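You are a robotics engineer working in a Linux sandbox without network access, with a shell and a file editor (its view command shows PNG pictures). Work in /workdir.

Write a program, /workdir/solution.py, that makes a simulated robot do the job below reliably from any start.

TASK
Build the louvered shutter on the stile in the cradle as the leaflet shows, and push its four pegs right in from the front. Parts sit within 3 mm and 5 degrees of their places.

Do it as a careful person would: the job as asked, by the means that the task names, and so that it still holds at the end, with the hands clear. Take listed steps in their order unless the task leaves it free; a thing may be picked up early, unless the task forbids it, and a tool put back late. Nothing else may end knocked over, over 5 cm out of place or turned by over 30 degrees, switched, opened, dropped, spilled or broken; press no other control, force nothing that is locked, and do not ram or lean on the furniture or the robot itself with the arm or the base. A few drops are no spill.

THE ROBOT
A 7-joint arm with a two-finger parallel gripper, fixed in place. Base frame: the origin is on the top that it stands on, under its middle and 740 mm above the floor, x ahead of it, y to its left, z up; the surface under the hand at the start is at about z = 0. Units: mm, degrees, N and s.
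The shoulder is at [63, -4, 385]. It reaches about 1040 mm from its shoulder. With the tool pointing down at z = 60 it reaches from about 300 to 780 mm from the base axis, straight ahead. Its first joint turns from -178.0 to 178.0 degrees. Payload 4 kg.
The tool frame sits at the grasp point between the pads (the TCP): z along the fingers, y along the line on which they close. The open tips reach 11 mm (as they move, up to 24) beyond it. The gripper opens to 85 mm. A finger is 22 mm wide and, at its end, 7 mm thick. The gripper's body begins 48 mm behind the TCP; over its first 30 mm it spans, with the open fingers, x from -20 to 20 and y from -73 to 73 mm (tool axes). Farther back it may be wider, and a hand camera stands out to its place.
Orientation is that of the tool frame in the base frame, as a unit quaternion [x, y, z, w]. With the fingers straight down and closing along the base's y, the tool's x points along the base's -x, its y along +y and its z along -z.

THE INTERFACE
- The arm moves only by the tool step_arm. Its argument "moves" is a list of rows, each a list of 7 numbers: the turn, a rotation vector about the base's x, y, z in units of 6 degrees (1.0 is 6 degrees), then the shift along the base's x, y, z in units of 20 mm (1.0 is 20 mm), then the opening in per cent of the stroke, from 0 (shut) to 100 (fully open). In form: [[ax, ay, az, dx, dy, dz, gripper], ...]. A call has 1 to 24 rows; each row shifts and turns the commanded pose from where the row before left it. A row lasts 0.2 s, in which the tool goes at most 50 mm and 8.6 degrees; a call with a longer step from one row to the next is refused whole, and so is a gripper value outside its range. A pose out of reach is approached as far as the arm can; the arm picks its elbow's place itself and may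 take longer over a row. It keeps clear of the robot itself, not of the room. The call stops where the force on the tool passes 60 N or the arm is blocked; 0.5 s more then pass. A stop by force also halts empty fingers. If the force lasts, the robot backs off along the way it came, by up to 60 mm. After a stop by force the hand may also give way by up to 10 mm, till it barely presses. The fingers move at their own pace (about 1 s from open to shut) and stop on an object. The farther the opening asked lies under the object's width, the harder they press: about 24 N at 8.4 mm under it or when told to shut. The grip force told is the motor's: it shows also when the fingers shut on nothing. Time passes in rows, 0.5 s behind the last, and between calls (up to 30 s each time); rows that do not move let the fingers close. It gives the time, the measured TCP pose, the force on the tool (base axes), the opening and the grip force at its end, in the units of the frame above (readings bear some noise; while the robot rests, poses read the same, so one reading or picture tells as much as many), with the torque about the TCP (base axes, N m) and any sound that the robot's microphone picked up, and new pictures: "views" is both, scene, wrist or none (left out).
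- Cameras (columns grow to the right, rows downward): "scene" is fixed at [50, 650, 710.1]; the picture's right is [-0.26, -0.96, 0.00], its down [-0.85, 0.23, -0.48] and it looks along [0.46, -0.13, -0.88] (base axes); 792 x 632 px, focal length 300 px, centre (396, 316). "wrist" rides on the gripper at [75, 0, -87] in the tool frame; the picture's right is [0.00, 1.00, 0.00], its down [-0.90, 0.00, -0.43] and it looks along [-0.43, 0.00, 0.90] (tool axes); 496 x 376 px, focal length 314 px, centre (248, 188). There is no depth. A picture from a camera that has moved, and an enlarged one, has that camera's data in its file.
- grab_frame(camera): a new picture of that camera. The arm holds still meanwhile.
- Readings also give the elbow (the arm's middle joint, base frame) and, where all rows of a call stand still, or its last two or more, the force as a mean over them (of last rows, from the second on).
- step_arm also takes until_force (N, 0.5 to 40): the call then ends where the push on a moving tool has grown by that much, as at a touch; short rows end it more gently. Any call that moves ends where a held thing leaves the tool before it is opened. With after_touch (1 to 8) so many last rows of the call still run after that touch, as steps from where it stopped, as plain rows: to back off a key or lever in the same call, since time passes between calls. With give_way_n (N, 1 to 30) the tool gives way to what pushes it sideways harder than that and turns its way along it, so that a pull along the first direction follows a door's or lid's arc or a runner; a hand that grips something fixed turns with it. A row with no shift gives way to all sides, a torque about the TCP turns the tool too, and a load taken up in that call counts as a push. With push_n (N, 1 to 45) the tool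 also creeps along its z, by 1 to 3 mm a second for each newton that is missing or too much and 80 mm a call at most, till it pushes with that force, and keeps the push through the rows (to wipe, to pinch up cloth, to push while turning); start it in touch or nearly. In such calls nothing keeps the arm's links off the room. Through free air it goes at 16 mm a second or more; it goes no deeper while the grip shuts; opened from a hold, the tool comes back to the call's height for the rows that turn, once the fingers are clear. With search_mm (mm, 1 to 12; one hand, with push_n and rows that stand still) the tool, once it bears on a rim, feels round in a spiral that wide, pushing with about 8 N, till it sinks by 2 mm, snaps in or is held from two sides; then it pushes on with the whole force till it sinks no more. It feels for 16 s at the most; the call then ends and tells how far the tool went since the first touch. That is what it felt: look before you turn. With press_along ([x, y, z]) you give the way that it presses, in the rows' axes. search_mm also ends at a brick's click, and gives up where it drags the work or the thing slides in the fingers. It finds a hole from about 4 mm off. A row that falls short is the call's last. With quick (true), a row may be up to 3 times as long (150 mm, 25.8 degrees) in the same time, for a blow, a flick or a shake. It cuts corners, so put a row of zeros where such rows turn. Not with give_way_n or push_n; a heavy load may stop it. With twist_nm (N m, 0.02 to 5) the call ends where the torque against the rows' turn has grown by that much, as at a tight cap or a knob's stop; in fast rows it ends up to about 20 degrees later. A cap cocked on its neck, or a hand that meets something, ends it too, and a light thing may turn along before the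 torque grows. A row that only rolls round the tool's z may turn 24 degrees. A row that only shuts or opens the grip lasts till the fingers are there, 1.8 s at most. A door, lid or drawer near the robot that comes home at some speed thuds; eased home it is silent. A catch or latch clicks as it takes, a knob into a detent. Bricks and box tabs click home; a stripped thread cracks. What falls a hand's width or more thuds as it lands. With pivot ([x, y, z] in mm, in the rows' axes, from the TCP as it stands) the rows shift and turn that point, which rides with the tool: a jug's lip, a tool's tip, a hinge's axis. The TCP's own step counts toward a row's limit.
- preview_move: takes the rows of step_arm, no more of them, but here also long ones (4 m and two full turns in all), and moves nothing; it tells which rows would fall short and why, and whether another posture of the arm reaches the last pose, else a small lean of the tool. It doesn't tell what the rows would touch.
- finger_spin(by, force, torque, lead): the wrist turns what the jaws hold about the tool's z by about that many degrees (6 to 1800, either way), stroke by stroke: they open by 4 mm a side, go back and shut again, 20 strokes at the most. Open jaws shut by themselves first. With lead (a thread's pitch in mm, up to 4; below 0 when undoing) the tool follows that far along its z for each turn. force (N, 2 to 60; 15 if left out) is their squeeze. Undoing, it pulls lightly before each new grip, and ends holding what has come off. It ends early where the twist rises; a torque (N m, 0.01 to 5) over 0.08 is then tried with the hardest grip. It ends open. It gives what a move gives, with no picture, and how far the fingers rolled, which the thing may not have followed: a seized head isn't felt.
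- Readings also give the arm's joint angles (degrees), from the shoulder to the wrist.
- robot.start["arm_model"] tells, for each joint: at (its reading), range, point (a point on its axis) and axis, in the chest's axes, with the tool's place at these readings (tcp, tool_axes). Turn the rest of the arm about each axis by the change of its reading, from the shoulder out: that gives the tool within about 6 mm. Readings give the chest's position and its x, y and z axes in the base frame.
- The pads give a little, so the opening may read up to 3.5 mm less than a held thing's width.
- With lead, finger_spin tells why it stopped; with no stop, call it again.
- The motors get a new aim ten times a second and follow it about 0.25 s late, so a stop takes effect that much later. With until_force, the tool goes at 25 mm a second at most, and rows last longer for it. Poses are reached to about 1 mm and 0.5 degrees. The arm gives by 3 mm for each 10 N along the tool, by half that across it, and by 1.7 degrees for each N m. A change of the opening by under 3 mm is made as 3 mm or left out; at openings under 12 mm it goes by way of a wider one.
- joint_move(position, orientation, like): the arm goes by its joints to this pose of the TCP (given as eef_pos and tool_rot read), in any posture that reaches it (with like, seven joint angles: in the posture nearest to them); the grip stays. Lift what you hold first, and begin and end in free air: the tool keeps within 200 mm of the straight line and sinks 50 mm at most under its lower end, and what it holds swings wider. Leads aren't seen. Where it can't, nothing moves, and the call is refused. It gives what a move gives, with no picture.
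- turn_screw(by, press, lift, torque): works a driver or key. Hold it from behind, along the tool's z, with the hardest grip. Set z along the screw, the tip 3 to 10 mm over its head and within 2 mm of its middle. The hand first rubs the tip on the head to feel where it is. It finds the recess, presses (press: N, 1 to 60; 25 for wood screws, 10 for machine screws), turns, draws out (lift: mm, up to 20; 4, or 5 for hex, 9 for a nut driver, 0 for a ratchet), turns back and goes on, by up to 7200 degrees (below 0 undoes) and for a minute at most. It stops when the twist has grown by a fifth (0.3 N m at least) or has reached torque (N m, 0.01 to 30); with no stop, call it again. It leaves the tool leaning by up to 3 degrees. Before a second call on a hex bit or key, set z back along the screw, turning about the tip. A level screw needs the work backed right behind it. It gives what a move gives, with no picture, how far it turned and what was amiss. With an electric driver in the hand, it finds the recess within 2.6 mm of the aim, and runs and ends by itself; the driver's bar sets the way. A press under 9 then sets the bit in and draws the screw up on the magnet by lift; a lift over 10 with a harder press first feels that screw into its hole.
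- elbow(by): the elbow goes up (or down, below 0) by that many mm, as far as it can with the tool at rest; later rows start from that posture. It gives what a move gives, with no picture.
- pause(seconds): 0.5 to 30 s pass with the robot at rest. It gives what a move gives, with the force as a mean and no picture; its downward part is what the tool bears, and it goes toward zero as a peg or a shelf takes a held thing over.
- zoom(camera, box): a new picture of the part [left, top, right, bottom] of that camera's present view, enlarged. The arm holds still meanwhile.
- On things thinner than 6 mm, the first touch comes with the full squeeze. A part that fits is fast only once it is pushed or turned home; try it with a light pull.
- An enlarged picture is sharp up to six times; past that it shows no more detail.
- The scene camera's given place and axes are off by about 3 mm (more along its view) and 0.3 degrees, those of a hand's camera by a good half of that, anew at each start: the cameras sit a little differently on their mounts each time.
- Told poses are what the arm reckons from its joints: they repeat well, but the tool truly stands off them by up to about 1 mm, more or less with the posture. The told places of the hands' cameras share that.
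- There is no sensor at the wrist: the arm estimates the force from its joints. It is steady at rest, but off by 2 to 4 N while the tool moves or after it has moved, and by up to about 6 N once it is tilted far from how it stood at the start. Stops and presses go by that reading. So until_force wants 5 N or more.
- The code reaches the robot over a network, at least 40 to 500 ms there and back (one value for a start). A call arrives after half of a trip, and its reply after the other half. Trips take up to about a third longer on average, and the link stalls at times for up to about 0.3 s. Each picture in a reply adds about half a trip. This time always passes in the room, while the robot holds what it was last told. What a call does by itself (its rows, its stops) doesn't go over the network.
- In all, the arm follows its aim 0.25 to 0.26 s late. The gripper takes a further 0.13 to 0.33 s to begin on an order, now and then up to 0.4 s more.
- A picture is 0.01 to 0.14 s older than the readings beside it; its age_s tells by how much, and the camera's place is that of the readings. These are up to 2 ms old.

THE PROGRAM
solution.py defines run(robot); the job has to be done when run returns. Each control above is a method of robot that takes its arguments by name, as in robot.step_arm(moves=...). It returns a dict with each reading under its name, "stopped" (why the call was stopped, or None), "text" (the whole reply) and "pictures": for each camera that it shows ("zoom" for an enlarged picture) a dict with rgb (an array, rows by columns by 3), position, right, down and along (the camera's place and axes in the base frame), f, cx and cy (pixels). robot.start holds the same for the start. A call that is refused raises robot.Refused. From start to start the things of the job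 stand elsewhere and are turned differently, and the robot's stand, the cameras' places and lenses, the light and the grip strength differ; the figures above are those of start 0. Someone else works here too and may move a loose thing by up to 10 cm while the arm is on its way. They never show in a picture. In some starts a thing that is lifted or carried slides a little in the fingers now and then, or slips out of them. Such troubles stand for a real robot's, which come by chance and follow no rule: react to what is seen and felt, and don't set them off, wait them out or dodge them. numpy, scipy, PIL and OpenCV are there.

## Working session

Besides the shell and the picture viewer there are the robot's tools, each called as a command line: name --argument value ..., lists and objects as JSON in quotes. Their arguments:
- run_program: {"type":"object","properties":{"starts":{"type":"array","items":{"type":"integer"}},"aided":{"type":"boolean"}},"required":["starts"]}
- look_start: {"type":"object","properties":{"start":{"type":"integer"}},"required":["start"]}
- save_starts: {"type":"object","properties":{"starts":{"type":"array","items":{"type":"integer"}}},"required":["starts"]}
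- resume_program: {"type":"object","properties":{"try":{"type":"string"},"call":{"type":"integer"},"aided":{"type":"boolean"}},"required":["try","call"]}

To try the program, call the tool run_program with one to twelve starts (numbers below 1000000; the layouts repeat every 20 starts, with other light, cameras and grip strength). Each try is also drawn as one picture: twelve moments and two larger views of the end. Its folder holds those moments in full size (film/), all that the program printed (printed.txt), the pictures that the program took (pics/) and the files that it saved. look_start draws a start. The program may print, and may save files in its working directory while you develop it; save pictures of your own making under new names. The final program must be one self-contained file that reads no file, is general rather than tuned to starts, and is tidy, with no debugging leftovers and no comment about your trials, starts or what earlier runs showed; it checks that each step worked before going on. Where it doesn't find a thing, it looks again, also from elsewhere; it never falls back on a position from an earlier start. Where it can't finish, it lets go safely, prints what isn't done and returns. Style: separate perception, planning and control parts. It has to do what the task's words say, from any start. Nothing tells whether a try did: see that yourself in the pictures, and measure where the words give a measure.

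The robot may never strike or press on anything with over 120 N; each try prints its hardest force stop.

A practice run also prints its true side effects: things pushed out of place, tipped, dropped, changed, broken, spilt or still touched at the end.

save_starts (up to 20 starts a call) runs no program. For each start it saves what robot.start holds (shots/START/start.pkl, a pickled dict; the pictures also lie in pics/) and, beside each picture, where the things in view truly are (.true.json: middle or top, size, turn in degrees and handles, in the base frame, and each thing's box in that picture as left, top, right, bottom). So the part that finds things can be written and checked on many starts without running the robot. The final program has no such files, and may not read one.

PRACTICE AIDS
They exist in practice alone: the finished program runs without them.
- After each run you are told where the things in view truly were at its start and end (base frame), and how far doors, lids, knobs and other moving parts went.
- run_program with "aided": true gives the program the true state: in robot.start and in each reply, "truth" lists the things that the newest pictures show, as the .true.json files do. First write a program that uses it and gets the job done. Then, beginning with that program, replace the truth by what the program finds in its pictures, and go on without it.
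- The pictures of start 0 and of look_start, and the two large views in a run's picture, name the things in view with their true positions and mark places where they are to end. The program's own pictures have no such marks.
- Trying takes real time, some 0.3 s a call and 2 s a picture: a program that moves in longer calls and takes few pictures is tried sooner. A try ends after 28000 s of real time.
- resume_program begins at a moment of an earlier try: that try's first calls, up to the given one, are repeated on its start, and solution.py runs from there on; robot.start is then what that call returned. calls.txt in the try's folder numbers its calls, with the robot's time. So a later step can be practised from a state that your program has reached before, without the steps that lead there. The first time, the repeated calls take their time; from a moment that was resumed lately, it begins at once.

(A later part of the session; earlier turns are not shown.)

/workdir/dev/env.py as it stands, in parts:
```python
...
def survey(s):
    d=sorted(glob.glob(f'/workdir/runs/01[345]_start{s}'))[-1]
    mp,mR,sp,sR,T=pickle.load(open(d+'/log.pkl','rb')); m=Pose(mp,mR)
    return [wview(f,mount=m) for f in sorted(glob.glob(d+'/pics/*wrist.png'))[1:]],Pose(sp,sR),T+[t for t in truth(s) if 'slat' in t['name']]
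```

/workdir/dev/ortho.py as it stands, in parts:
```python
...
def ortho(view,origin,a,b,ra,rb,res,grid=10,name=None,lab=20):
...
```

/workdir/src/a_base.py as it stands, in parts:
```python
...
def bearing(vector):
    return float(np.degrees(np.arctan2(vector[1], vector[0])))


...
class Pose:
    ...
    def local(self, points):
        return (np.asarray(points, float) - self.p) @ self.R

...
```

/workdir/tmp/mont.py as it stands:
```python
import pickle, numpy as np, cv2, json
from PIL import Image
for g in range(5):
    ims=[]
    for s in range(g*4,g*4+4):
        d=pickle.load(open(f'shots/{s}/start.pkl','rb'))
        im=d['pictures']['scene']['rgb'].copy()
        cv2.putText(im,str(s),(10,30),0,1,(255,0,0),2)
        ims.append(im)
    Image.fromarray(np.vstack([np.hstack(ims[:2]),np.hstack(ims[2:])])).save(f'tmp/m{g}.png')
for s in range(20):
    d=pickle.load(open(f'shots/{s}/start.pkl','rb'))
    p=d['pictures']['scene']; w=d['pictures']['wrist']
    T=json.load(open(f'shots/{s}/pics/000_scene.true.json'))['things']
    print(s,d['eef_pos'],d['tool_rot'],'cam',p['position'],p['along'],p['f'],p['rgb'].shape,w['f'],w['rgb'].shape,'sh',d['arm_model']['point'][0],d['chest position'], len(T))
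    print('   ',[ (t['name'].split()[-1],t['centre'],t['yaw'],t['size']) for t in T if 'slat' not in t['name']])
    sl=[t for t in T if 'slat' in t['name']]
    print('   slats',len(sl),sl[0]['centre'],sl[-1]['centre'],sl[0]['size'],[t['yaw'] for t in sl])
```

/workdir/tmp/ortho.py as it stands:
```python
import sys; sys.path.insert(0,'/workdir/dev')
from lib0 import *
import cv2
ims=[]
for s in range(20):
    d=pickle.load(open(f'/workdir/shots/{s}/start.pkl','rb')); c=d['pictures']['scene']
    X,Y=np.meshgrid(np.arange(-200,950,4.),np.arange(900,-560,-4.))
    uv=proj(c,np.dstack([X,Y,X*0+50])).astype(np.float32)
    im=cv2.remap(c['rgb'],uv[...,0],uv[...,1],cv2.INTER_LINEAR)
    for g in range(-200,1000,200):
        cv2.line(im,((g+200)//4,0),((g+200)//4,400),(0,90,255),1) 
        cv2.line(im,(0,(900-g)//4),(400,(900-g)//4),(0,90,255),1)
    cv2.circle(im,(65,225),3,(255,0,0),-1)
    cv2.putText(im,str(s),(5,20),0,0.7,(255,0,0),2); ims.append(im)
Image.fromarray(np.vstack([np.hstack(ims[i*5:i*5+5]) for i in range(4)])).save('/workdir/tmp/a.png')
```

```bash
cd /workdir; cat src/k_kin.py src/m_arm.py
```

```text
# =============================================================================
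# Planning
# =============================================================================


class Setback(Exception):
    """A step did not work or cannot be planned."""


class Kinematics:
    """The arm as a ball shoulder, an elbow and a ball wrist."""

    SWIVELS = np.arange(-75.0, 76.0, 7.5)
    LIMIT_MARGIN = np.array([5.0, 5.0, 10.0, 3.0, 10.0, 4.0, 8.0])

    def __init__(self, start):
        model = start["arm_model"]
        points = np.array(model["point"]) + start["chest position"]
        tcp = np.array(model["tcp"]) + start["chest position"]
        self.shoulder = np.array([points[0, 0], points[0, 1], points[1, 2]])
        self.upper_arm = np.linalg.norm(points[3] - points[1])
        self.forearm = np.linalg.norm(points[5] - points[3])
        self.hand = np.linalg.norm(tcp - points[5])
        self.limits = np.array(model["range"])

    def outward(self, point):
        """The level direction from the shoulder to a point."""
        return unit((point - self.shoulder) * [1, 1, 0])

    def forward(self, joints):
        """Elbows, wrists, TCPs and tool axes for rows of joint angles."""
        q = np.atleast_2d(joints) * [1, 1, -1, 1, -1, 1, -1]
        upper = Rotation.from_euler("ZYZ", q[:, :3], degrees=True)
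        fore = upper * Rotation.from_euler("Y", q[:, 3:4], degrees=True)
        tool = fore * Rotation.from_euler("ZYZ", q[:, 4:] + [0, 0, 180], degrees=True)
        elbow = self.shoulder + self.upper_arm * upper.apply(EZ)
        wrist = elbow + self.forearm * fore.apply(EZ)
        return elbow, wrist, wrist + self.hand * tool.apply(EZ), tool.as_matrix()

    def solutions(self, pose):
        """Joint angles that reach the pose, limits aside: for each swivel of the elbow, two wrists."""
        reach = pose.p - self.hand * pose.z - self.shoulder
        span = np.linalg.norm(reach)
        bend = (span ** 2 - self.upper_arm ** 2 - self.forearm ** 2) / (2 * self.upper_arm * self.forearm)
        if not -1 < bend < 1 or np.hypot(*reach[:2]) < 100:
            return np.empty((0, 7))
        line = reach / span
        rise = unit(EZ - line * line[2])
        out = np.outer(cos(self.SWIVELS), rise) + np.outer(sin(self.SWIVELS), np.cross(line, rise))
        along = (self.upper_arm ** 2 - self.forearm ** 2 + span ** 2) / (2 * span)
        elbow = along * line + np.sqrt(self.upper_arm ** 2 - along ** 2) * out
        upper, fore = unit(elbow), unit(reach - elbow)
        hinge = unit(np.cross(upper, fore))
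        shoulder_axes = np.stack([np.cross(hinge, upper), hinge, upper], axis=2)
        fore_axes = np.stack([np.cross(hinge, fore), hinge, fore], axis=2)
        wrist_axes = fore_axes.transpose(0, 2, 1) @ pose.R @ np.diag([-1.0, -1.0, 1.0])
        shoulder = min(self._ball_angles(shoulder_axes), key=lambda q: np.abs(q[:, 2]).min())
        elbow_angle = np.full((len(upper), 1), np.degrees(np.arccos(bend)))
        joints = np.vstack([np.hstack([shoulder, elbow_angle, wrist]) for wrist in self._ball_angles(wrist_axes)])
        return (joints * [1, 1, -1, 1, -1, 1, -1] + 180) % 360 - 180

    def posture(self, pose, near=None):
        """The easiest joint angles that reach the pose well inside the limits, and their cost.

        With `near`, the way from those angles counts as well. Out of reach gives (None, inf).
        """
        joints = self.solutions(pose)
        if not len(joints) or joints[0, 3] < 14:
            return None, np.inf
        room = np.minimum(joints - self.limits[:, 0], self.limits[:, 1] - joints) - self.LIMIT_MARGIN
        cost = (np.abs(np.tile(self.SWIVELS, 2)) / 25 + np.abs(joints[:, 4]) / 150 + np.abs(joints[:, 6]) / 360
                + 1.5 * ramp(joints[:, 5], 25, 0) + ramp(joints[:, 3], 40, 14) ** 2
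                + (ramp(room, 12, 0) ** 2).sum(axis=1))
        if near is not None:
            cost += np.abs(joints - near)[:, 3:].sum(axis=1) / 400
        cost[room.min(axis=1) < 0] = np.inf
        best = cost.argmin()
        return (joints[best] if np.isfinite(cost[best]) else None), cost[best]

    def nearest(self, pose, near):
        """The joint angles that the arm would come to by a short move from those given."""
        joints = self.solutions(pose)
        if not len(joints):
            return None
        joints = near + (joints - near + 180) % 360 - 180
        gap = np.abs(joints - near) @ [0.2, 1, 0.2, 1, 1, 1, 1] + np.abs(np.tile(self.SWIVELS, 2))
        return joints[gap.argmin()]

    @staticmethod
    def _ball_angles(axes):
        """Both sets of z-y-z angles for each of these rotation matrices."""
        first = np.arctan2(axes[:, 1, 2], axes[:, 0, 2])
        second = np.arccos(np.clip(axes[:, 2, 2], -1, 1))
        third = np.arctan2(axes[:, 2, 1], -axes[:, 2, 0])
        angles = np.degrees(np.column_stack([first, second, third]))
        flipped = (angles * [1, -1, 1] + [360, 180, 360]) % 360 - 180
        return angles, flipped


def straight(start, end, step=40.0, spin=7.5):
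    """Poses along a straight line, at most `step` mm and `spin` degrees apart."""
    count = max(np.linalg.norm(end.p - start.p) / step, np.linalg.norm(rotvec_of(end.R @ start.R.T)) / spin)
    count = max(1, int(np.ceil(count)))
    return [start.toward(end, (i + 1) / count) for i in range(count)]


def leaning(out, lean):
    """Tool axes that point `lean` degrees from straight down toward `out`, the camera on that side."""
    z_axis, x_axis = sin(lean) * out - cos(lean) * EZ, cos(lean) * out + sin(lean) * EZ
    return np.column_stack([x_axis, np.cross(z_axis, x_axis), z_axis])


class World:
    """What is known to stand where: fixtures by name, loose parts, and parts that are built in."""

    def __init__(self):
        self.fixtures = {"table": Solid.box((-2000, 2000), (-2000, 2000), (-500, 0))}
        self.loose, self.built = [], []

    def solid(self, *without):
        parts = [part.solid for part in self.loose + self.built if part not in without]
        return sum(parts + list(self.fixtures.values()), Solid())

    def all_of(self, kind):
        return [part for part in self.loose if part.kind is kind]


class Planner:
    """Checks poses against the world, and finds routes and viewpoints."""

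    TRAVEL_MARGIN = 22.0
    LINK_RADIUS = 50.0

    def __init__(self, kinematics, world):
        self.kinematics, self.world = kinematics, world

    def hand_clearance(self, pose, opening, obstacles, held=None):
        """The least distance of the hand, and of a part held in it, from the obstacles."""
        points = hand_skin(round(opening))
        if held is not None:
            points = np.vstack([points, held.pose(held.kind.skin)])
        return (obstacles + STAND).near(pose.p, 260).distance(pose(points)).min()

    def link_clearance(self, joints, obstacles):
        elbow, wrist, tcp, _ = (values[0] for values in self.kinematics.forward(joints))
        links = (self.kinematics.shoulder, elbow), (elbow, wrist), (wrist, (wrist + tcp) / 2)
        points = np.vstack([np.linspace(start, end, 9) for start, end in links])
        return obstacles.distance(points).min() - self.LINK_RADIUS

    def cost(self, pose, opening, obstacles, margin, near=None, held=None):
        """How awkward the pose is for the arm; infinite if out of reach or too near something."""
        joints, cost = self.kinematics.posture(pose, near)
        if joints is None or self.link_clearance(joints, obstacles) < 15:
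            return np.inf
        return cost if self.hand_clearance(pose, opening, obstacles, held) >= margin else np.inf

    def sweep(self, first, last, step=44.0, spin=8.0):
        """Tool poses and joint angles along an even turn of all joints, a row apart."""
        shares = np.linspace(0, 1, 121)
        _, _, places, axes = self.kinematics.forward(first + shares[:, None] * (last - first))
        turns = np.degrees(Rotation.from_matrix(axes[1:] @ axes[:-1].transpose(0, 2, 1)).magnitude())
        rows = np.cumsum(np.maximum(np.linalg.norm(np.diff(places, axis=0), axis=1) / step, turns / spin))
        marks = np.linspace(0, rows[-1], int(np.ceil(rows[-1])) + 1)[1:] if rows[-1] > 0 else rows[-1:]
        joints = first + np.interp(marks, rows, shares[1:])[:, None] * (last - first)
        _, _, places, axes = self.kinematics.forward(joints)
        return [(Pose(*place), q) for *place, q in zip(places, axes, joints)]

    def _raised(self, pose, joints, height):
        """The pose lifted to a height, and drawn in or out as far as the arm needs, with its joints."""
        if height <= pose.p[2]:
            return pose, joints
        for shift in (0, -40, 40, -80, 80, -130):
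            raised = pose.shifted((height - pose.p[2]) * EZ + shift * self.kinematics.outward(pose.p))
            if self.kinematics.posture(raised)[0] is not None:
                return raised, self.kinematics.nearest(raised, joints)
        return None, None

    def route(self, start, joints, goal, opening, held=None):
        """Poses from the start to the goal that keep clear of everything, and the joints at the goal."""
        last = self.kinematics.posture(goal, joints)[0]
        first = self.kinematics.nearest(start, joints)
        if last is None:
            raise Setback("a pose is out of reach")
        first = joints if first is None else first
        obstacles = self.world.solid()
        ends = [(pose.p, self.hand_clearance(pose, opening, obstacles, held)) for pose in (start, goal)]
        for height in (0, *(min(start.p[2], goal.p[2]) + np.array([40, 90, 140, 200, 260, 330, 400, 480]))):
            (up, up_joints), (over, over_joints) = self._raised(start, first, height), self._raised(goal, last, height)
            if up is None or over is None:
                continue
            steps = [(pose, up_joints) for pose in straight(start, up) if up is not start]
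            steps += self.sweep(up_joints, over_joints)[:-1] + [(over, over_joints)]
            steps += [(pose, over_joints) for pose in straight(over, goal) if over is not goal]
            if all(self._passes(pose, q, opening, obstacles, held, ends) for pose, q in steps):
                return [pose for pose, _ in steps], last
        raise Setback("no clear route")

    def _passes(self, pose, joints, opening, obstacles, held, ends):
        needed = min(self.TRAVEL_MARGIN, *(room - 2 + 0.15 * np.linalg.norm(pose.p - end) for end, room in ends))
        return (self.hand_clearance(pose, opening, obstacles, held) >= needed
                and self.link_clearance(joints, obstacles) >= min(needed, 10))

    def viewpoints(self, points, distance, joints, opening, yaws=(0, 30, -30, 60, -60, 90, -90)):
        """Poses from which the hand camera sees these points from about that far, best first."""
        target, obstacles = points.mean(axis=0), self.world.solid(*self.world.loose)
        sight = np.array([-sin(20), 0, cos(20)])
        choices = []
        for yaw, lean in itertools.product(yaws, (20, 5, -10, 35, 50)):
            axes = leaning(turn(yaw * EZ) @ self.kinematics.outward(target), lean)
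            pose = Pose(target - axes @ (CAMERA_PLACE + distance * sight), axes)
            hidden = (obstacles.grown(-1) + STAND).hides(pose(CAMERA_PLACE), points).mean()
            cost = self.cost(pose, opening, self.world.solid(), 20, joints)
            choices.append((cost + abs(lean - 20) / 25 + 4 * hidden, pose))
        return [pose for cost, pose in sorted(choices, key=lambda choice: choice[0]) if np.isfinite(cost)]


# =============================================================================
# Control
# =============================================================================


class Arm:
    """The robot, with a record of the pose and the opening last asked of it and of what it holds."""

    STROKE = 85.0

    def __init__(self, robot, planner):
        self.robot, self.planner = robot, planner
        self.reading = robot.start
        self.aim = self.pose
        self.opening = self.STROKE
        self.mount = Pose()
        self.held = None

    @property
    def pose(self):
        return Pose(self.reading["eef_pos"], Rotation.from_quat(self.reading["tool_rot"]).as_matrix())

    @property
    def joints(self):
        return np.array(self.reading["joint angles"], float)

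    @property
    def force(self):
        return np.array(self.reading["ft_force"], float)

    @property
    def width(self):
        return self.reading["width"]

    def _row(self, start, end):
        row = [*rotvec_of(end.R @ start.R.T) / 6, *(end.p - start.p) / 20, 100 * self.opening / self.STROKE]
        return [float(value) for value in row]

    def follow(self, poses, **options):
        """One row to each pose in turn. False if the robot stopped on the way."""
        for first in range(0, len(poses), 24):
            batch = [self.aim, *poses[first:first + 24]]
            self.reading = self.robot.step_arm(moves=[self._row(*pair) for pair in zip(batch, batch[1:])], **options)
            if self.reading["stopped"]:
                self.aim = self.pose
                return False
            self.aim = batch[-1]
        return True

    def move(self, *poses, step=30.0, **options):
        """Along straight lines through the poses. False if the robot stopped on the way."""
        stops = [self.aim, *poses]
        return self.follow([pose for pair in zip(stops, stops[1:]) for pose in straight(*pair, step)], **options)

    def is_at(self, pose):
        return (np.linalg.norm(self.pose.p - pose.p) < 4
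                and np.linalg.norm(rotvec_of(self.pose.R @ pose.R.T)) < 2)

    def travel(self, goal, opening=None):
        """To the goal by a clear route, the fingers going to the opening meanwhile."""
        gap = self.width if opening is None else max(self.width, opening)
        poses, joints = self.planner.route(self.aim, self.joints, goal, gap, self.held)
        self.opening = self.opening if opening is None else opening
        stops = [self.aim, *poses]
        self.follow([pose for pair in zip(stops, stops[1:]) for pose in straight(*pair, 49, 8.5)])
        if not self.is_at(goal):
            raise Setback("the arm fell short of its goal")

    def set_opening(self, opening):
        self.opening = opening
        self.follow([self.aim])
        return self.width

    def view(self, box=None):
        """A picture from the hand camera, or of a part (left, top, right, bottom) of it, enlarged."""
        if box is None:
            picture = self.robot.grab_frame(camera="wrist")["pictures"]["wrist"]
        else:
            picture = self.robot.zoom(camera="wrist", box=[int(round(v)) for v in box])["pictures"]["zoom"]
        return View(picture, self.mount, hand_solid(self.width).at(self.pose))
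```

```bash
cd /workdir; cat dev/env.py dev/dbg.py dev/ortho.py dev/exp3.py dev/build.sh dev/mont.py
```

```text
import glob,sys,time
for f in sorted(glob.glob('/workdir/src/*.py'))+['/workdir/dev/dbg.py']: exec(compile(open(f).read(),f,'exec'))
import json
def truth(s):
    out={}
    for f in sorted(glob.glob(f'/workdir/shots/{s}/pics/*.true.json')):
        T=json.load(open(f))
        for t in (T if isinstance(T,list) else T['things']): out[(t['name'],tuple(t['centre']))]=t
    return list(out.values())
def start(s): return pickle.load(open(f'/workdir/shots/{s}/start.pkl','rb'))
def load_pic(path):
    d=json.load(open(path[:-4]+'.json')); d={k:(np.array(v) if isinstance(v,list) else v) for k,v in d.items()}
    d['rgb']=np.array(Image.open(path).convert('RGB')); return d
CAM=Pose([75,0,-87],np.column_stack([EY,[-cos(25.5),0,-sin(25.5)],[-sin(25.5),0,cos(25.5)]]))
def wview(path,opening=85,mount=Pose()):
    d=load_pic(path); told=View(d).told
    return View(d,mount,hand_solid(opening).at(told@CAM.inverse()))
def survey(s):
    d=sorted(glob.glob(f'/workdir/runs/01[345]_start{s}'))[-1]
    mp,mR,sp,sR,T=pickle.load(open(d+'/log.pkl','rb')); m=Pose(mp,mR)
    return [wview(f,mount=m) for f in sorted(glob.glob(d+'/pics/*wrist.png'))[1:]],Pose(sp,sR),T+[t for t in truth(s) if 'slat' in t['name']]
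import pickle, os, time
from PIL import Image
np.set_printoptions(precision=2, suppress=True, linewidth=170)
def fit_image(fit, scale=1):
    ims=[]
    for m,c in zip(fit.matches, getattr(fit,'close',[None]*19)):
        im=cv2.resize(m.view.rgb.astype(np.uint8),None,fx=scale,fy=scale,interpolation=cv2.INTER_CUBIC)
        if len(m.found):
            px=m.view.project(fit.pose(m.outline.points))
            for i,(p,f) in enumerate(zip(px,m.found)):
                ok=c is None or c[i]
                cv2.circle(im,tuple(np.round((f*scale-0.5)*16).astype(int)),16,(0,255,0) if ok else (255,0,0),-1,cv2.LINE_AA,4)
                if not ok: cv2.circle(im,tuple(np.round((p*scale-0.5)*16).astype(int)),12,(0,0,255),-1,cv2.LINE_AA,4)
        ims.append(im)
    return np.hstack(ims)
def draw_fit(fit, name, scale=1): Image.fromarray(fit_image(fit,scale)).save(name+'.png')
def show(v,name): Image.fromarray(v.rgb.astype(np.uint8)).save(name+'.png')
def pp(P,ref=None):
    R=P.R if ref is None else ref.R.T@P.R
    p=P.p if ref is None else ref.local(P.p)
    return f'{np.round(p,2)} rv {np.round(rotvec_of(R),2)}'
exec(open('/workdir/dev/env.py').read())
def ortho(view,origin,a,b,ra,rb,res,grid=10,name=None,lab=20):
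    A=np.arange(ra[0],ra[1],1/res)+0.5/res; B=np.arange(rb[0],rb[1],1/res)+0.5/res
    P=origin+A[None,:,None]*a+B[:,None,None]*b
    px=view.project(P); im=view.sample(px); im[~view.inside(px,0)]=0
    im=np.ascontiguousarray(np.clip(im,0,255).astype(np.uint8)); ov=im.copy()
    for g in np.arange(np.ceil(ra[0]/grid)*grid,ra[1],grid):
        x=int((g-ra[0])*res); cv2.line(ov,(x,0),(x,im.shape[0]),(255,0,0) if g==0 else (0,255,255),1)
        if g%lab==0: cv2.putText(im,'%d'%g,(x+1,10),0,0.35,(255,0,0),1); cv2.putText(ov,'%d'%g,(x+1,10),0,0.35,(255,0,0),1)
    for g in np.arange(np.ceil(rb[0]/grid)*grid,rb[1],grid):
        y=int((g-rb[0])*res); cv2.line(ov,(0,y),(im.shape[1],y),(255,0,0) if g==0 else (0,255,255),1)
        if g%lab==0: cv2.putText(im,'%d'%g,(0,y-1),0,0.35,(255,0,0),1); cv2.putText(ov,'%d'%g,(0,y-1),0,0.35,(255,0,0),1)
    im=cv2.addWeighted(im,0.7,ov,0.3,0)
    if name: Image.fromarray(im).save(name)
    return im
def run(robot):
    world=World(); kin=Kinematics(robot.start); pl=Planner(kin,world); arm=Arm(robot,pl)
    world.fixtures['unknown']=Solid.box((-2000,2000),(-2000,2000),(0,300))
    log={}
    def look(p,d,**k):
        P=pl.viewpoints(np.array([p]),d,arm.joints,85,**k)
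        if not P: print('no viewpoint',p,k); return
        arm.travel(P[0]); r=robot.grab_frame(camera='wrist')
        for t in r['truth']:
            if 'slat' not in t['name']: log[(t['name'],tuple(t['centre']))]=t
        return View(r['pictures']['wrist'],Pose(),hand_solid(85).at(arm.pose))
    v=look(kin.shoulder*[1,1,0]+heading(30)*350,560)
    C=Plan([v],'bright',table_colour(v),54,kin.shoulder+heading(30)*350,400,3.0).candidates(LOWER_STILE,0.1,4)
    st=max((Fit([v],LOWER_STILE,c,(5,5,0,0,0,1.5),lighter=True) for c,_ in C),key=lambda f:f.support).pose
    if st.y@kin.outward(st.p)>0: st=st.turned(EZ*180)
    V=[v]
    for u,y in ((-380,-90),(400,-30),(200,150),(0,-100)):
        V.append(look(st([u,y,-36]),560))
    del world.fixtures['unknown']
    world.fixtures['back']=Solid.box((-100,700),(90,500),(-36,300)).at(st)
    for yaw in (0,-80,80):
        V.append(look(st([0,0,18]),300,yaws=(yaw,yaw-15,yaw+15)))
    m,st=calibrate([v for v in V if v],st)
    pickle.dump((m.p,m.R,st.p,st.R,list(log.values())),open('log.pkl','wb'))
    print(pp(st),pp(m))
#!/bin/bash
# usage: build.sh extra files...
cd /workdir
cat src/*.py "$@" > solution.py
python3 -c "import ast;ast.parse(open('/workdir/solution.py').read())"
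import sys, numpy as np
from PIL import Image, ImageDraw
# usage: mont.py out ncols scale files...
out=sys.argv[1]; nc=int(sys.argv[2]); sc=float(sys.argv[3]); fs=sys.argv[4:]
ims=[Image.open(f).convert('RGB') for f in fs]
ims=[i.resize((int(i.width*sc),int(i.height*sc)),Image.LANCZOS) for i in ims]
w=max(i.width for i in ims); h=max(i.height for i in ims)
M=Image.new('RGB',(w*nc,h*((len(ims)+nc-1)//nc)))
for k,(i,f) in enumerate(zip(ims,fs)):
    ImageDraw.Draw(i).text((3,3),f.split('/')[-1],fill=(255,0,0))
    M.paste(i,((k%nc)*w,(k//nc)*h))
M.save(out)
```

View /workdir/start0/pics/000_scene.png

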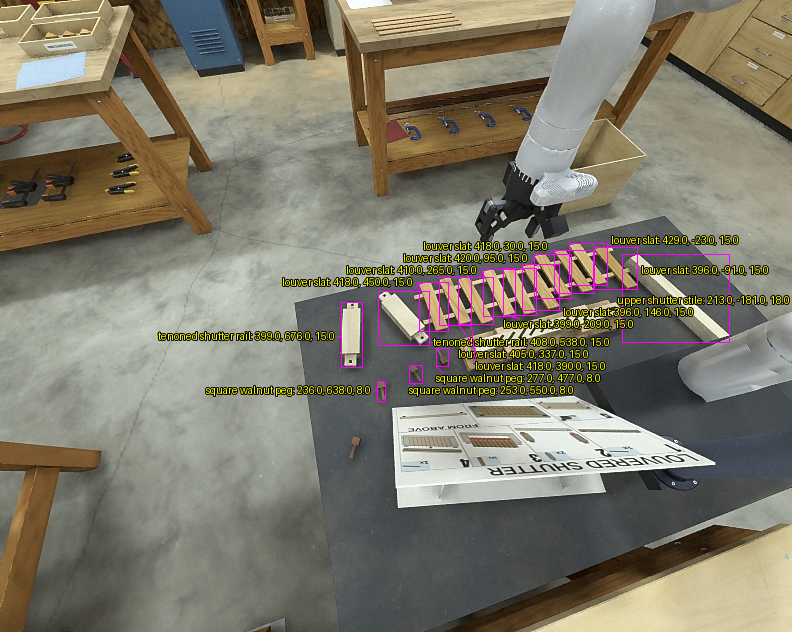

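```bash
cd /workdir; sed -i 's/im=view.sample(px)/im=view.sample(view.rgb,px)/' dev/ortho.py; ls runs/*_start0 runs/01[345]_start0/pics; python3 dev/mont.py tmp/m.png 4 1 $(ls runs/01[345]_start0/pics/*wrist.png | tail -8); cat dev/exp1.py; cat shots/0/pics/*scene*.true.json | head -c 3500
```

```text
runs/004_start0:
calls.txt
film
film.png
front.pkl
front.png
frontz.pkl
frontz.png
leaf.pkl
leaf.png
leafz.pkl
leafz.png
leafz1.pkl
leafz1.png
leafz2.pkl
leafz2.png
leafz3.pkl
leafz3.png
leafz4.pkl
leafz4.png
pics
printed.txt
solution.py
top0.pkl
top0.png
top1.pkl
top1.png
top2.pkl
top2.png
topz0.pkl
topz0.png
topz1.pkl
topz1.png
topz2.pkl
topz2.png

runs/009_start0:
calls.txt
film
film.png
pics
printed.txt
solution.py

runs/012_start0:
calls.txt
film
film.png
pics
printed.txt
solution.py

runs/014_start0:
calls.txt
film
film.png
log.pkl
pics
printed.txt
solution.py

runs/014_start0/pics:
000_scene.json
000_scene.png
000_wrist.json
000_wrist.png
002_wrist.json
002_wrist.png
005_wrist.json
005_wrist.png
008_wrist.json
008_wrist.png
010_wrist.json
010_wrist.png
013_wrist.json
013_wrist.png
015_wrist.json
015_wrist.png
018_wrist.json
018_wrist.png
021_wrist.json
021_wrist.png
def stile_outline():
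    o=Outline([])
    for x in SLOT_X: o+=Outline.rectangle([x,0,0],heading(35)*SLOT_LENGTH/2,heading(125)*SLOT_WIDTH/2,1,hole=True)
    for x in MORTISE_X: o+=Outline.rectangle([x,0,0],EX*MORTISE_LENGTH/2,EY*MORTISE_WIDTH/2,1,hole=True)
    return o
# slat frame: origin at the tip, z up along it, x = face normal toward camera, y width
SL=Outline.rectangle([3,0,73.5],EY*16,EZ*72,0)
def run(robot):
    arm=Arm(robot); kin=Kinematics(robot.start)
    def swing(P):
        J,c=kin.postures(P); t=arm.reading['time']
        ok=arm.swing(P,J[0]); print('swing',J[0],'->',arm.joints,ok,'dt',round(arm.reading['time']-t,1),'err',pp(arm.pose,P))
    swing(Pose([230,260,200],axes_from(-EZ,-EY)).turned(EY*10))
    v=arm.view(); f=Fit([v],stile_outline(),Pose([165,210,54],turn(EZ*90)),[5,5,5,0,0,2]); stile=f.pose; print('stile',pp(stile),f.support)
    slats=[t for t in robot.start['truth'] if 'slat' in t['name']]
    beta=35
    for k,si in enumerate((3,4,5)):
        t=slats[si]; s=-heading(t['yaw']-90); top=np.array(t['centre'])-73.5*s
        z=cos(beta)*s-sin(beta)*EZ; x=sin(beta)*s+cos(beta)*EZ; R=np.column_stack([x,np.cross(z,x),z])
        G=Pose(top+s*(18-25.6)+EZ*(2.5+22.5-15),R)
        lying=Pose(top+147*s,np.column_stack([EZ,np.cross(-s,EZ),-s]))
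        arm.set_opening(44)
        arm.move(arm.aim.shifted(EZ*max(0,280-arm.aim.p[2])))
        swing(G.shifted(EZ*200)); arm.move(G.shifted(EZ*25)); arm.move(G,step=8); print('at',pp(arm.pose,G),arm.force)
        print('grip',arm.set_opening(0),arm.reading['grip_force']); held=arm.pose.inverse()@lying
        arm.move(G.shifted(EZ*200))
        slot=stile@Pose([SLOT_X[3+k],0,0],turn(EZ*(35-90)))
        H=slot.shifted(EZ*6)@held.inverse()
        swing(H.shifted(EZ*150)); arm.move(H.shifted(slot.y*-40+slot.x*30+EZ*20))
        v=arm.view(); show(v,f'h{k}'); 
        fs=Fit([v],SL,arm.pose@held,[3,2,3,1,3,0]); print('slat',pp(fs.pose,arm.pose@held),fs.support); draw_fit(fs,f'hf{k}')
        v2=arm.view(box=[248-100,0,248+100,152]); fs=Fit([v,v2],SL,fs.pose,[3,2,3,1,3,0]); print('slat',pp(fs.pose,arm.pose@held),fs.support); draw_fit(fs,f'hf{k}')
        held=arm.pose.inverse()@fs.pose
        f=Fit([v],stile_outline(),stile,[3,3,3,0,0,1]); print('stile',pp(f.pose,stile),f.support)
        slot=f.pose@Pose([SLOT_X[3+k],0,0],turn(EZ*(35-90)))
        H=slot.shifted(EZ*3)@held.inverse()
        arm.move(H.shifted(EZ*20)); arm.move(H,step=8); print('tip',pp(arm.pose@held,slot))
        show(arm.view(box=[248-60,0,248+60,91]),f'a{k}')
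        depth=(-16,-5,-9)[k]
        ok=arm.move(H.shifted(EZ*(depth-3)),step=2,until_force=6); print('down',ok,arm.reading['stopped'],pp(arm.pose@held,slot),arm.force)
        show(arm.view(box=[248-60,0,248+60,91]),f'b{k}')
        arm.set_opening(37); 
        v=arm.view(); show(v,f'c{k}'); fs=Fit([v],SL,arm.pose@held,[3,2,6,1,4,0],reaches=(6,3,1)); print('released',pp(fs.pose,slot),fs.support)
        arm.move(arm.aim.shifted(-arm.aim.z*40))
    arm.move(arm.aim.shifted(EZ*60))
    swing(Pose([200,200,270],axes_from(-EZ,-EY)).turned(EY*10))
    v=arm.view(); show(v,'top'); save_view(v,'top')
    cam=View(robot.start['pictures']['scene']); u=cam.project(stile([-29,0,70]))
    show(arm.view('scene',[u[0]-66,u[1]-53,u[0]+66,u[1]+53]),'scene')
    print([t for t in robot.grab_frame(camera='scene')['truth'] if t['centre'][2]>40])
{"time_s": 0.0, "things": [{"name": "upper shutter stile", "centre": [213.0, -181.0, 18.0], "size": [390.0, 30.0, 36.0], "yaw": -170.0, "tilt": 0, "foot_top_z": [0.0, 36.0], "box": [622, 254, 729, 342]}, {"name": "tenoned shutter rail", "centre": [408.0, 538.0, 15.0], "size": [45.0, 30.0, 178.0], "yaw": 112.0, "tilt": 90, "foot_top_z": [0.0, 30.0], "box": [378, 291, 429, 345]}, {"name": "tenoned shutter rail", "centre": [399.0, 676.0, 15.0], "size": [45.0, 30.0, 178.0], "yaw": 77.0, "tilt": 90, "foot_top_z": [0.0, 30.0], "box": [341, 302, 362, 367]}, {"name": "louver slat", "centre": [396.0, -91.0, 15.0], "size": [32.0, 6.0, 147.0], "yaw": 93.0, "tilt": 90, "foot_top_z": [12.0, 18.0], "box": [594, 247, 637, 289]}, {"name": "louver slat", "centre": [429.0, -23.0, 15.0], "size": [32.0, 6.0, 147.0], "yaw": 88.0, "tilt": 90, "foot_top_z": [12.0, 18.0], "box": [569, 243, 607, 285]}, {"name": "louver slat", "centre": [418.0, 30.0, 15.0], "size": [32.0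, 6.0, 147.0], "yaw": 90.0, "tilt": 90, "foot_top_z": [12.0, 18.0], "box": [554, 250, 593, 293]}, {"name": "louver slat", "centre": [420.0, 95.0, 15.0], "size": [32.0, 6.0, 147.0], "yaw": 90.0, "tilt": 90, "foot_top_z": [12.0, 18.0], "box": [534, 254, 571, 298]}, {"name": "louver slat", "centre": [396.0, 146.0, 15.0], "size": [32.0, 6.0, 147.0], "yaw": 90.0, "tilt": 90, "foot_top_z": [12.0, 18.0], "box": [522, 264, 559, 310]}, {"name": "louver slat", "centre": [399.0, 209.0, 15.0], "size": [32.0, 6.0, 147.0], "yaw": 86.0, "tilt": 90, "foot_top_z": [12.0, 18.0], "box": [503, 268, 536, 315]}, {"name": "louver slat", "centre": [410.0, 265.0, 15.0], "size": [32.0, 6.0, 147.0], "yaw": 88.0, "tilt": 90, "foot_top_z": [12.0, 18.0], "box": [483, 269, 515, 316]}, {"name": "louver slat", "centre": [405.0, 337.0, 15.0], "size": [32.0, 6.0, 147.0], "yaw": 93.0, "tilt": 90, "foot_top_z": [12.0, 18.0], "box": [458, 277, 493, 324]}, {"name": "louver slat", "centre": [418.0, 390.0, 15.0], "size": [32.0, 6.0, 147.0], "yaw": 92.0, "tilt": 90, "foot_top_z": [12.0, 18.0], "box": [439, 277, 471, 325]}, {"name": "louver slat", "centre": [418.0, 450.0, 15.0], "size": [32.0, 6.0, 147.0], "yaw": 89.0, "tilt": 90, "foot_top_z": [12.0, 18.0], "box": [419, 282, 448, 331]}, {"name": "square walnut peg", "centre": [277.0, 477.0, 8.0], "size": [16.0, 46.0, 16.0], "yaw": -82.0, "tilt": 0, "foot_top_z": [0.0, 16.0], "box": [436, 348, 448, 366]}, {"name": "square walnut peg", "centre": [253.0, 550.0, 8.0], "size": [16.0, 46.0, 16.0], "yaw": 103.0, "tilt": 0, "foot_top_z": [0.0, 16.0], "box": [409, 365, 422, 383]}, {"name": "square walnut peg", "centre": [236.0, 638.0, 8.0], "size": [16.0, 46.0, 16.0], "yaw": 85.0, "tilt": 0, "foot_top_z": [0.0, 16.0], "box": [377, 381, 385, 401]}]}
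```

View /workdir/tmp/m.png

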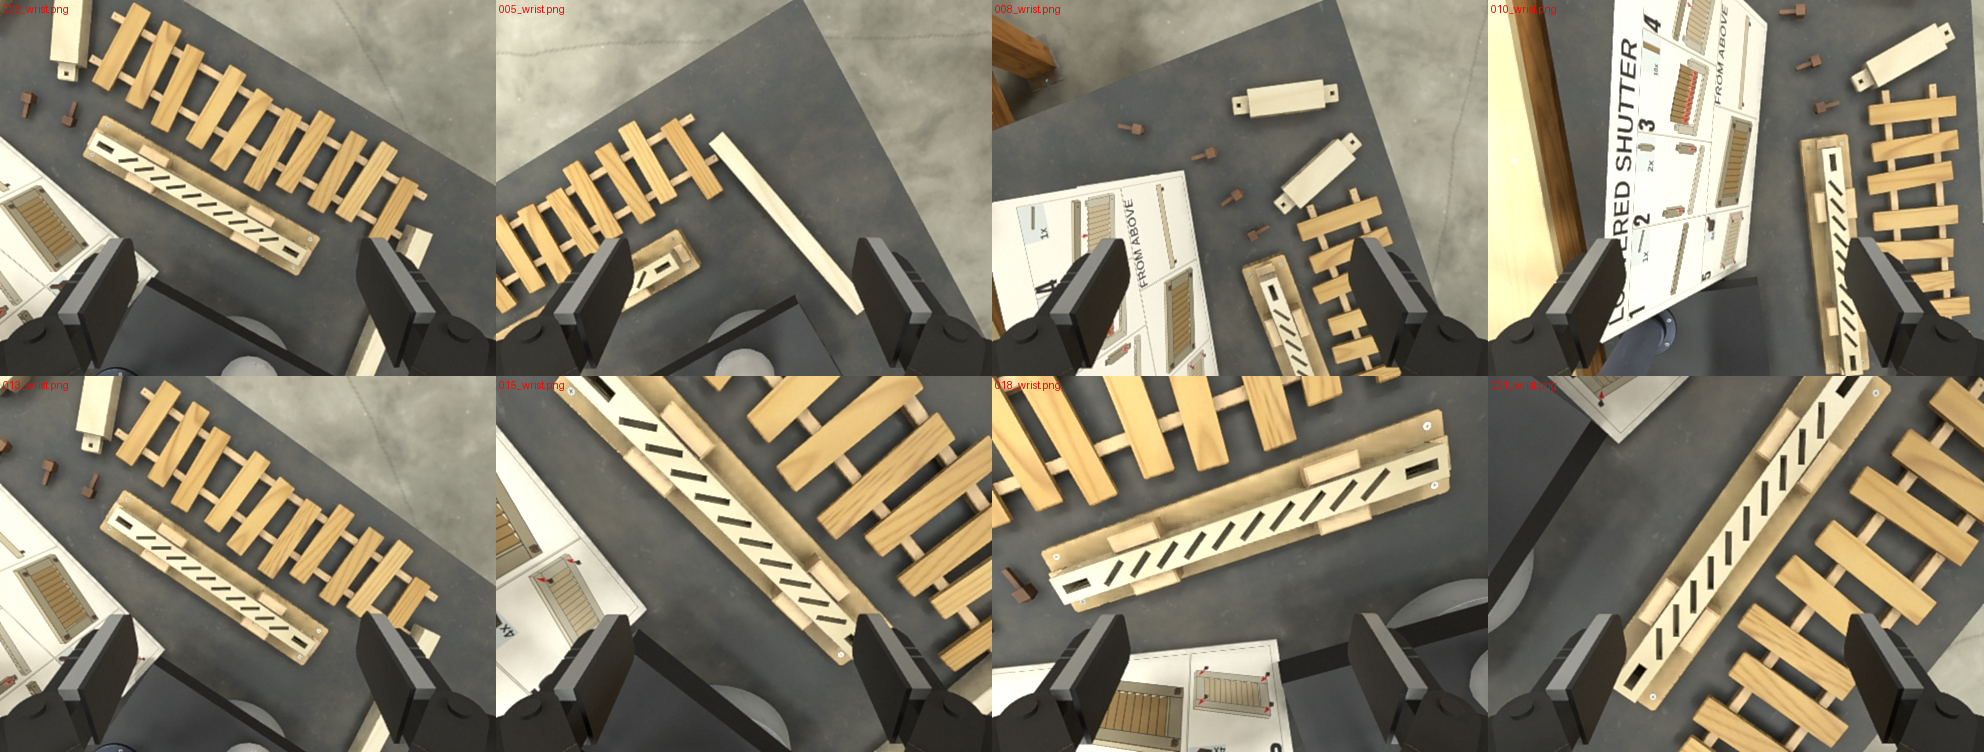

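```bash
cd /workdir; cat > tmp/t.py <<'E'
exec(open('/workdir/dev/ortho.py').read())
V,st,T=survey(0)
ims=[]
for vi,z in ((6,18),(7,18),(6,44),(7,44)):
    ims.append(ortho(V[vi],st([0,0,z-36]),st.x,-st.y,(-240,240),(-55,55),3.2))
Image.fromarray(np.vstack(ims)).save('tmp/o.png')
for v in V: print(st.local(v.camera.p))
E
python3 tmp/t.py; ls runs/004_start0/*.png
```

```text
[-35.26 -98.98 523.98]
[-381.    -88.85  522.89]
[400.41 -26.86 523.68]
[200.15 152.03 523.68]
[  0.09 -98.61 523.78]
[ 55.27 -51.18 307.57]
[-25.8  -71.09 307.17]
[  0.67   2.48 317.88]
runs/004_start0/film.png
runs/004_start0/front.png
runs/004_start0/frontz.png
runs/004_start0/leaf.png
runs/004_start0/leafz.png
runs/004_start0/leafz1.png
runs/004_start0/leafz2.png
runs/004_start0/leafz3.png
runs/004_start0/leafz4.png
runs/004_start0/top0.png
runs/004_start0/top1.png
runs/004_start0/top2.png
runs/004_start0/topz0.png
runs/004_start0/topz1.png
runs/004_start0/topz2.png
```

View /workdir/tmp/o.png

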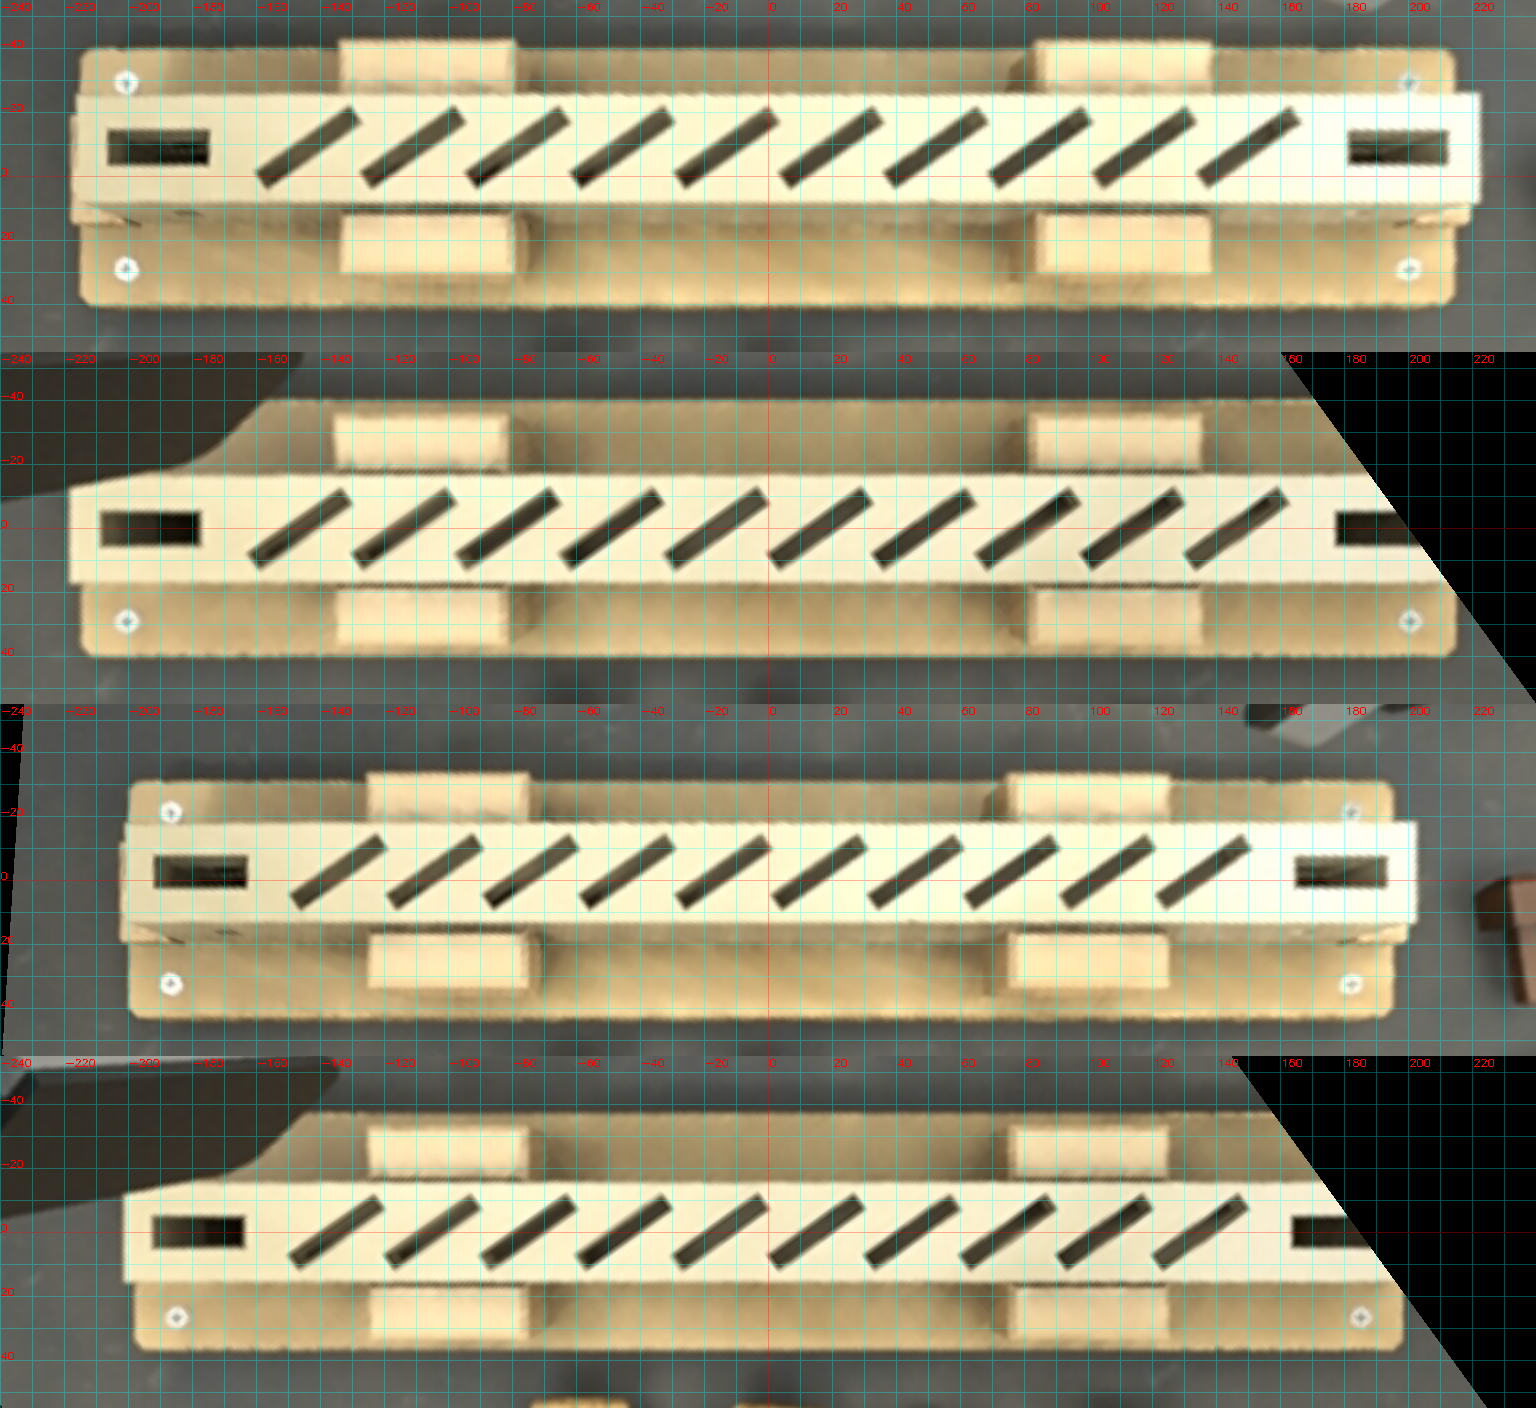

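```bash
cd /workdir; python3 dev/mont.py tmp/m.png 3 1.2 runs/004_start0/front.png runs/004_start0/frontz.png runs/004_start0/leaf.png runs/004_start0/leafz.png runs/004_start0/leafz3.png runs/004_start0/leafz4.png
```

```text
(no output)
```

View /workdir/tmp/m.png

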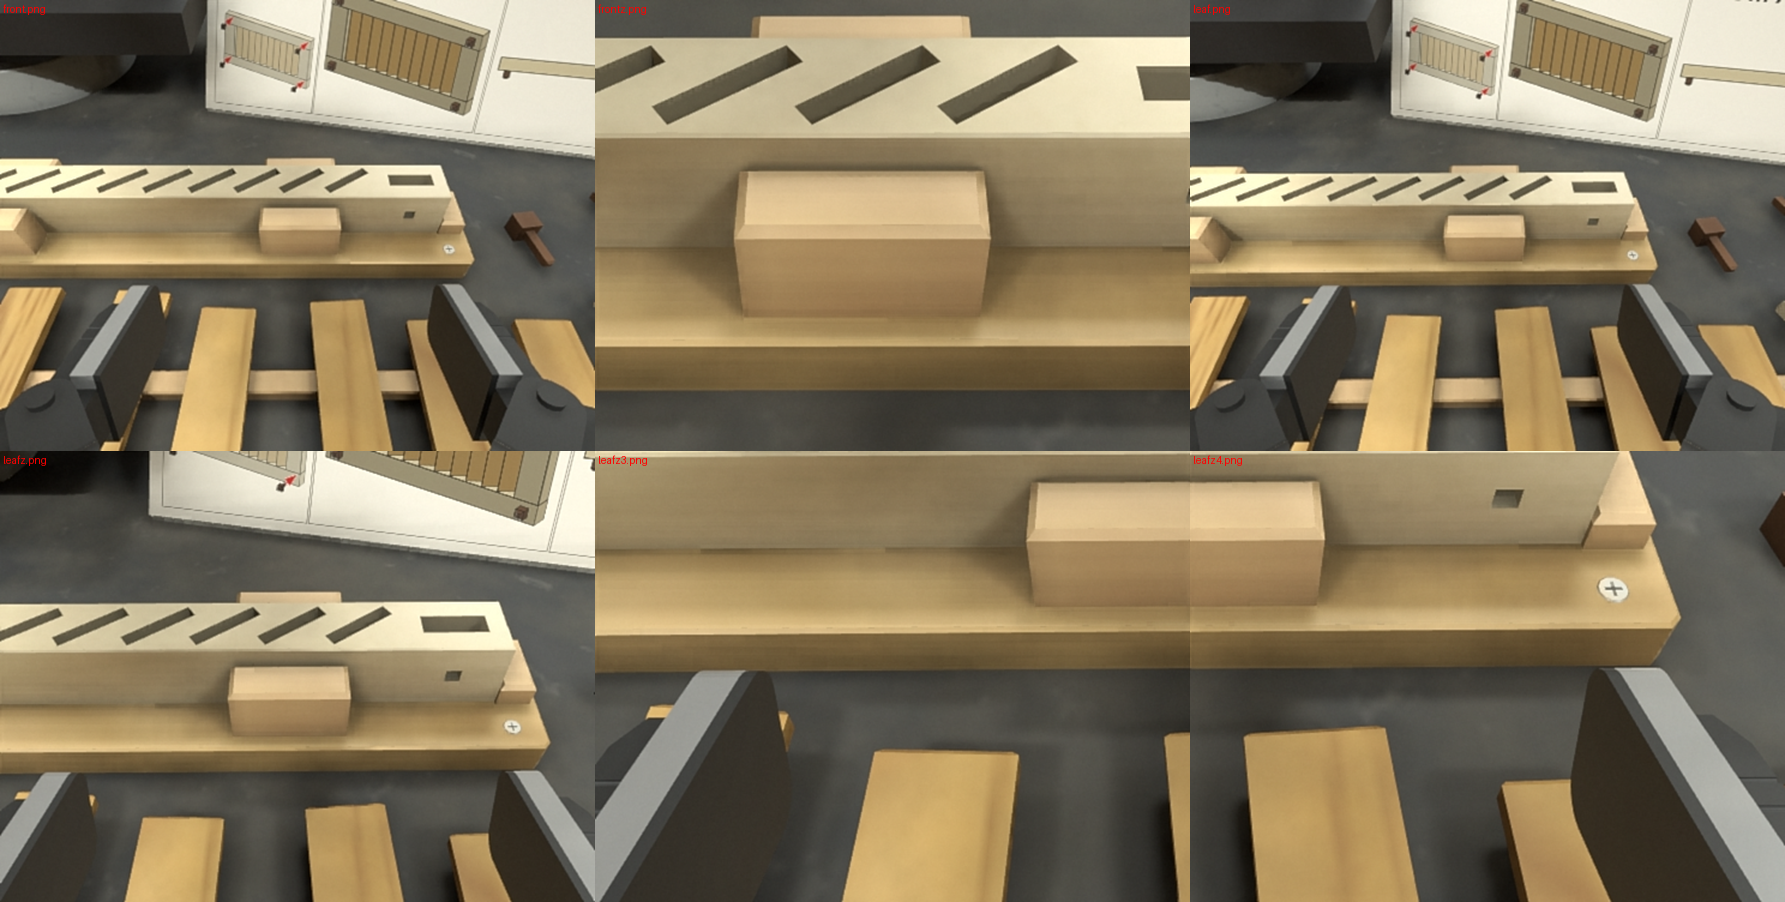

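```bash
cd /workdir; cat > tmp/t.py <<'E'
exec(open('/workdir/dev/ortho.py').read())
rows=[]
for s in (0,1,2,3,4,5,6,7):
    V,st,T=survey(s)
    ims=[ortho(V[vi],st([0,0,-36]),st.x,-st.y,(-150,650),(-450,50),0.6,grid=50,lab=100) for vi in (2,3)]
    rows.append(np.hstack(ims))
Image.fromarray(np.hstack([np.vstack(rows[:4]),np.vstack(rows[4:])])).save('tmp/o.png')
for s in range(20):
    V,st,T=survey(s)
    for t in T:
        if 'leaf' in t['name'] or 'card' in t['name'] or 'sheet' in t['name']: print(s,t,st.local(t['centre']),bearing(st.x))
print({t['name'] for s in range(20) for t in survey(s)[2]})
E
python3 tmp/t.py; grep -h -o "[a-z ]*leaflet[^;]*" runs/*/printed.txt | head
```

```text
{'upper shutter stile', 'square walnut peg', 'tenoned shutter rail', 'louver slat', 'lower shutter stile'}
```

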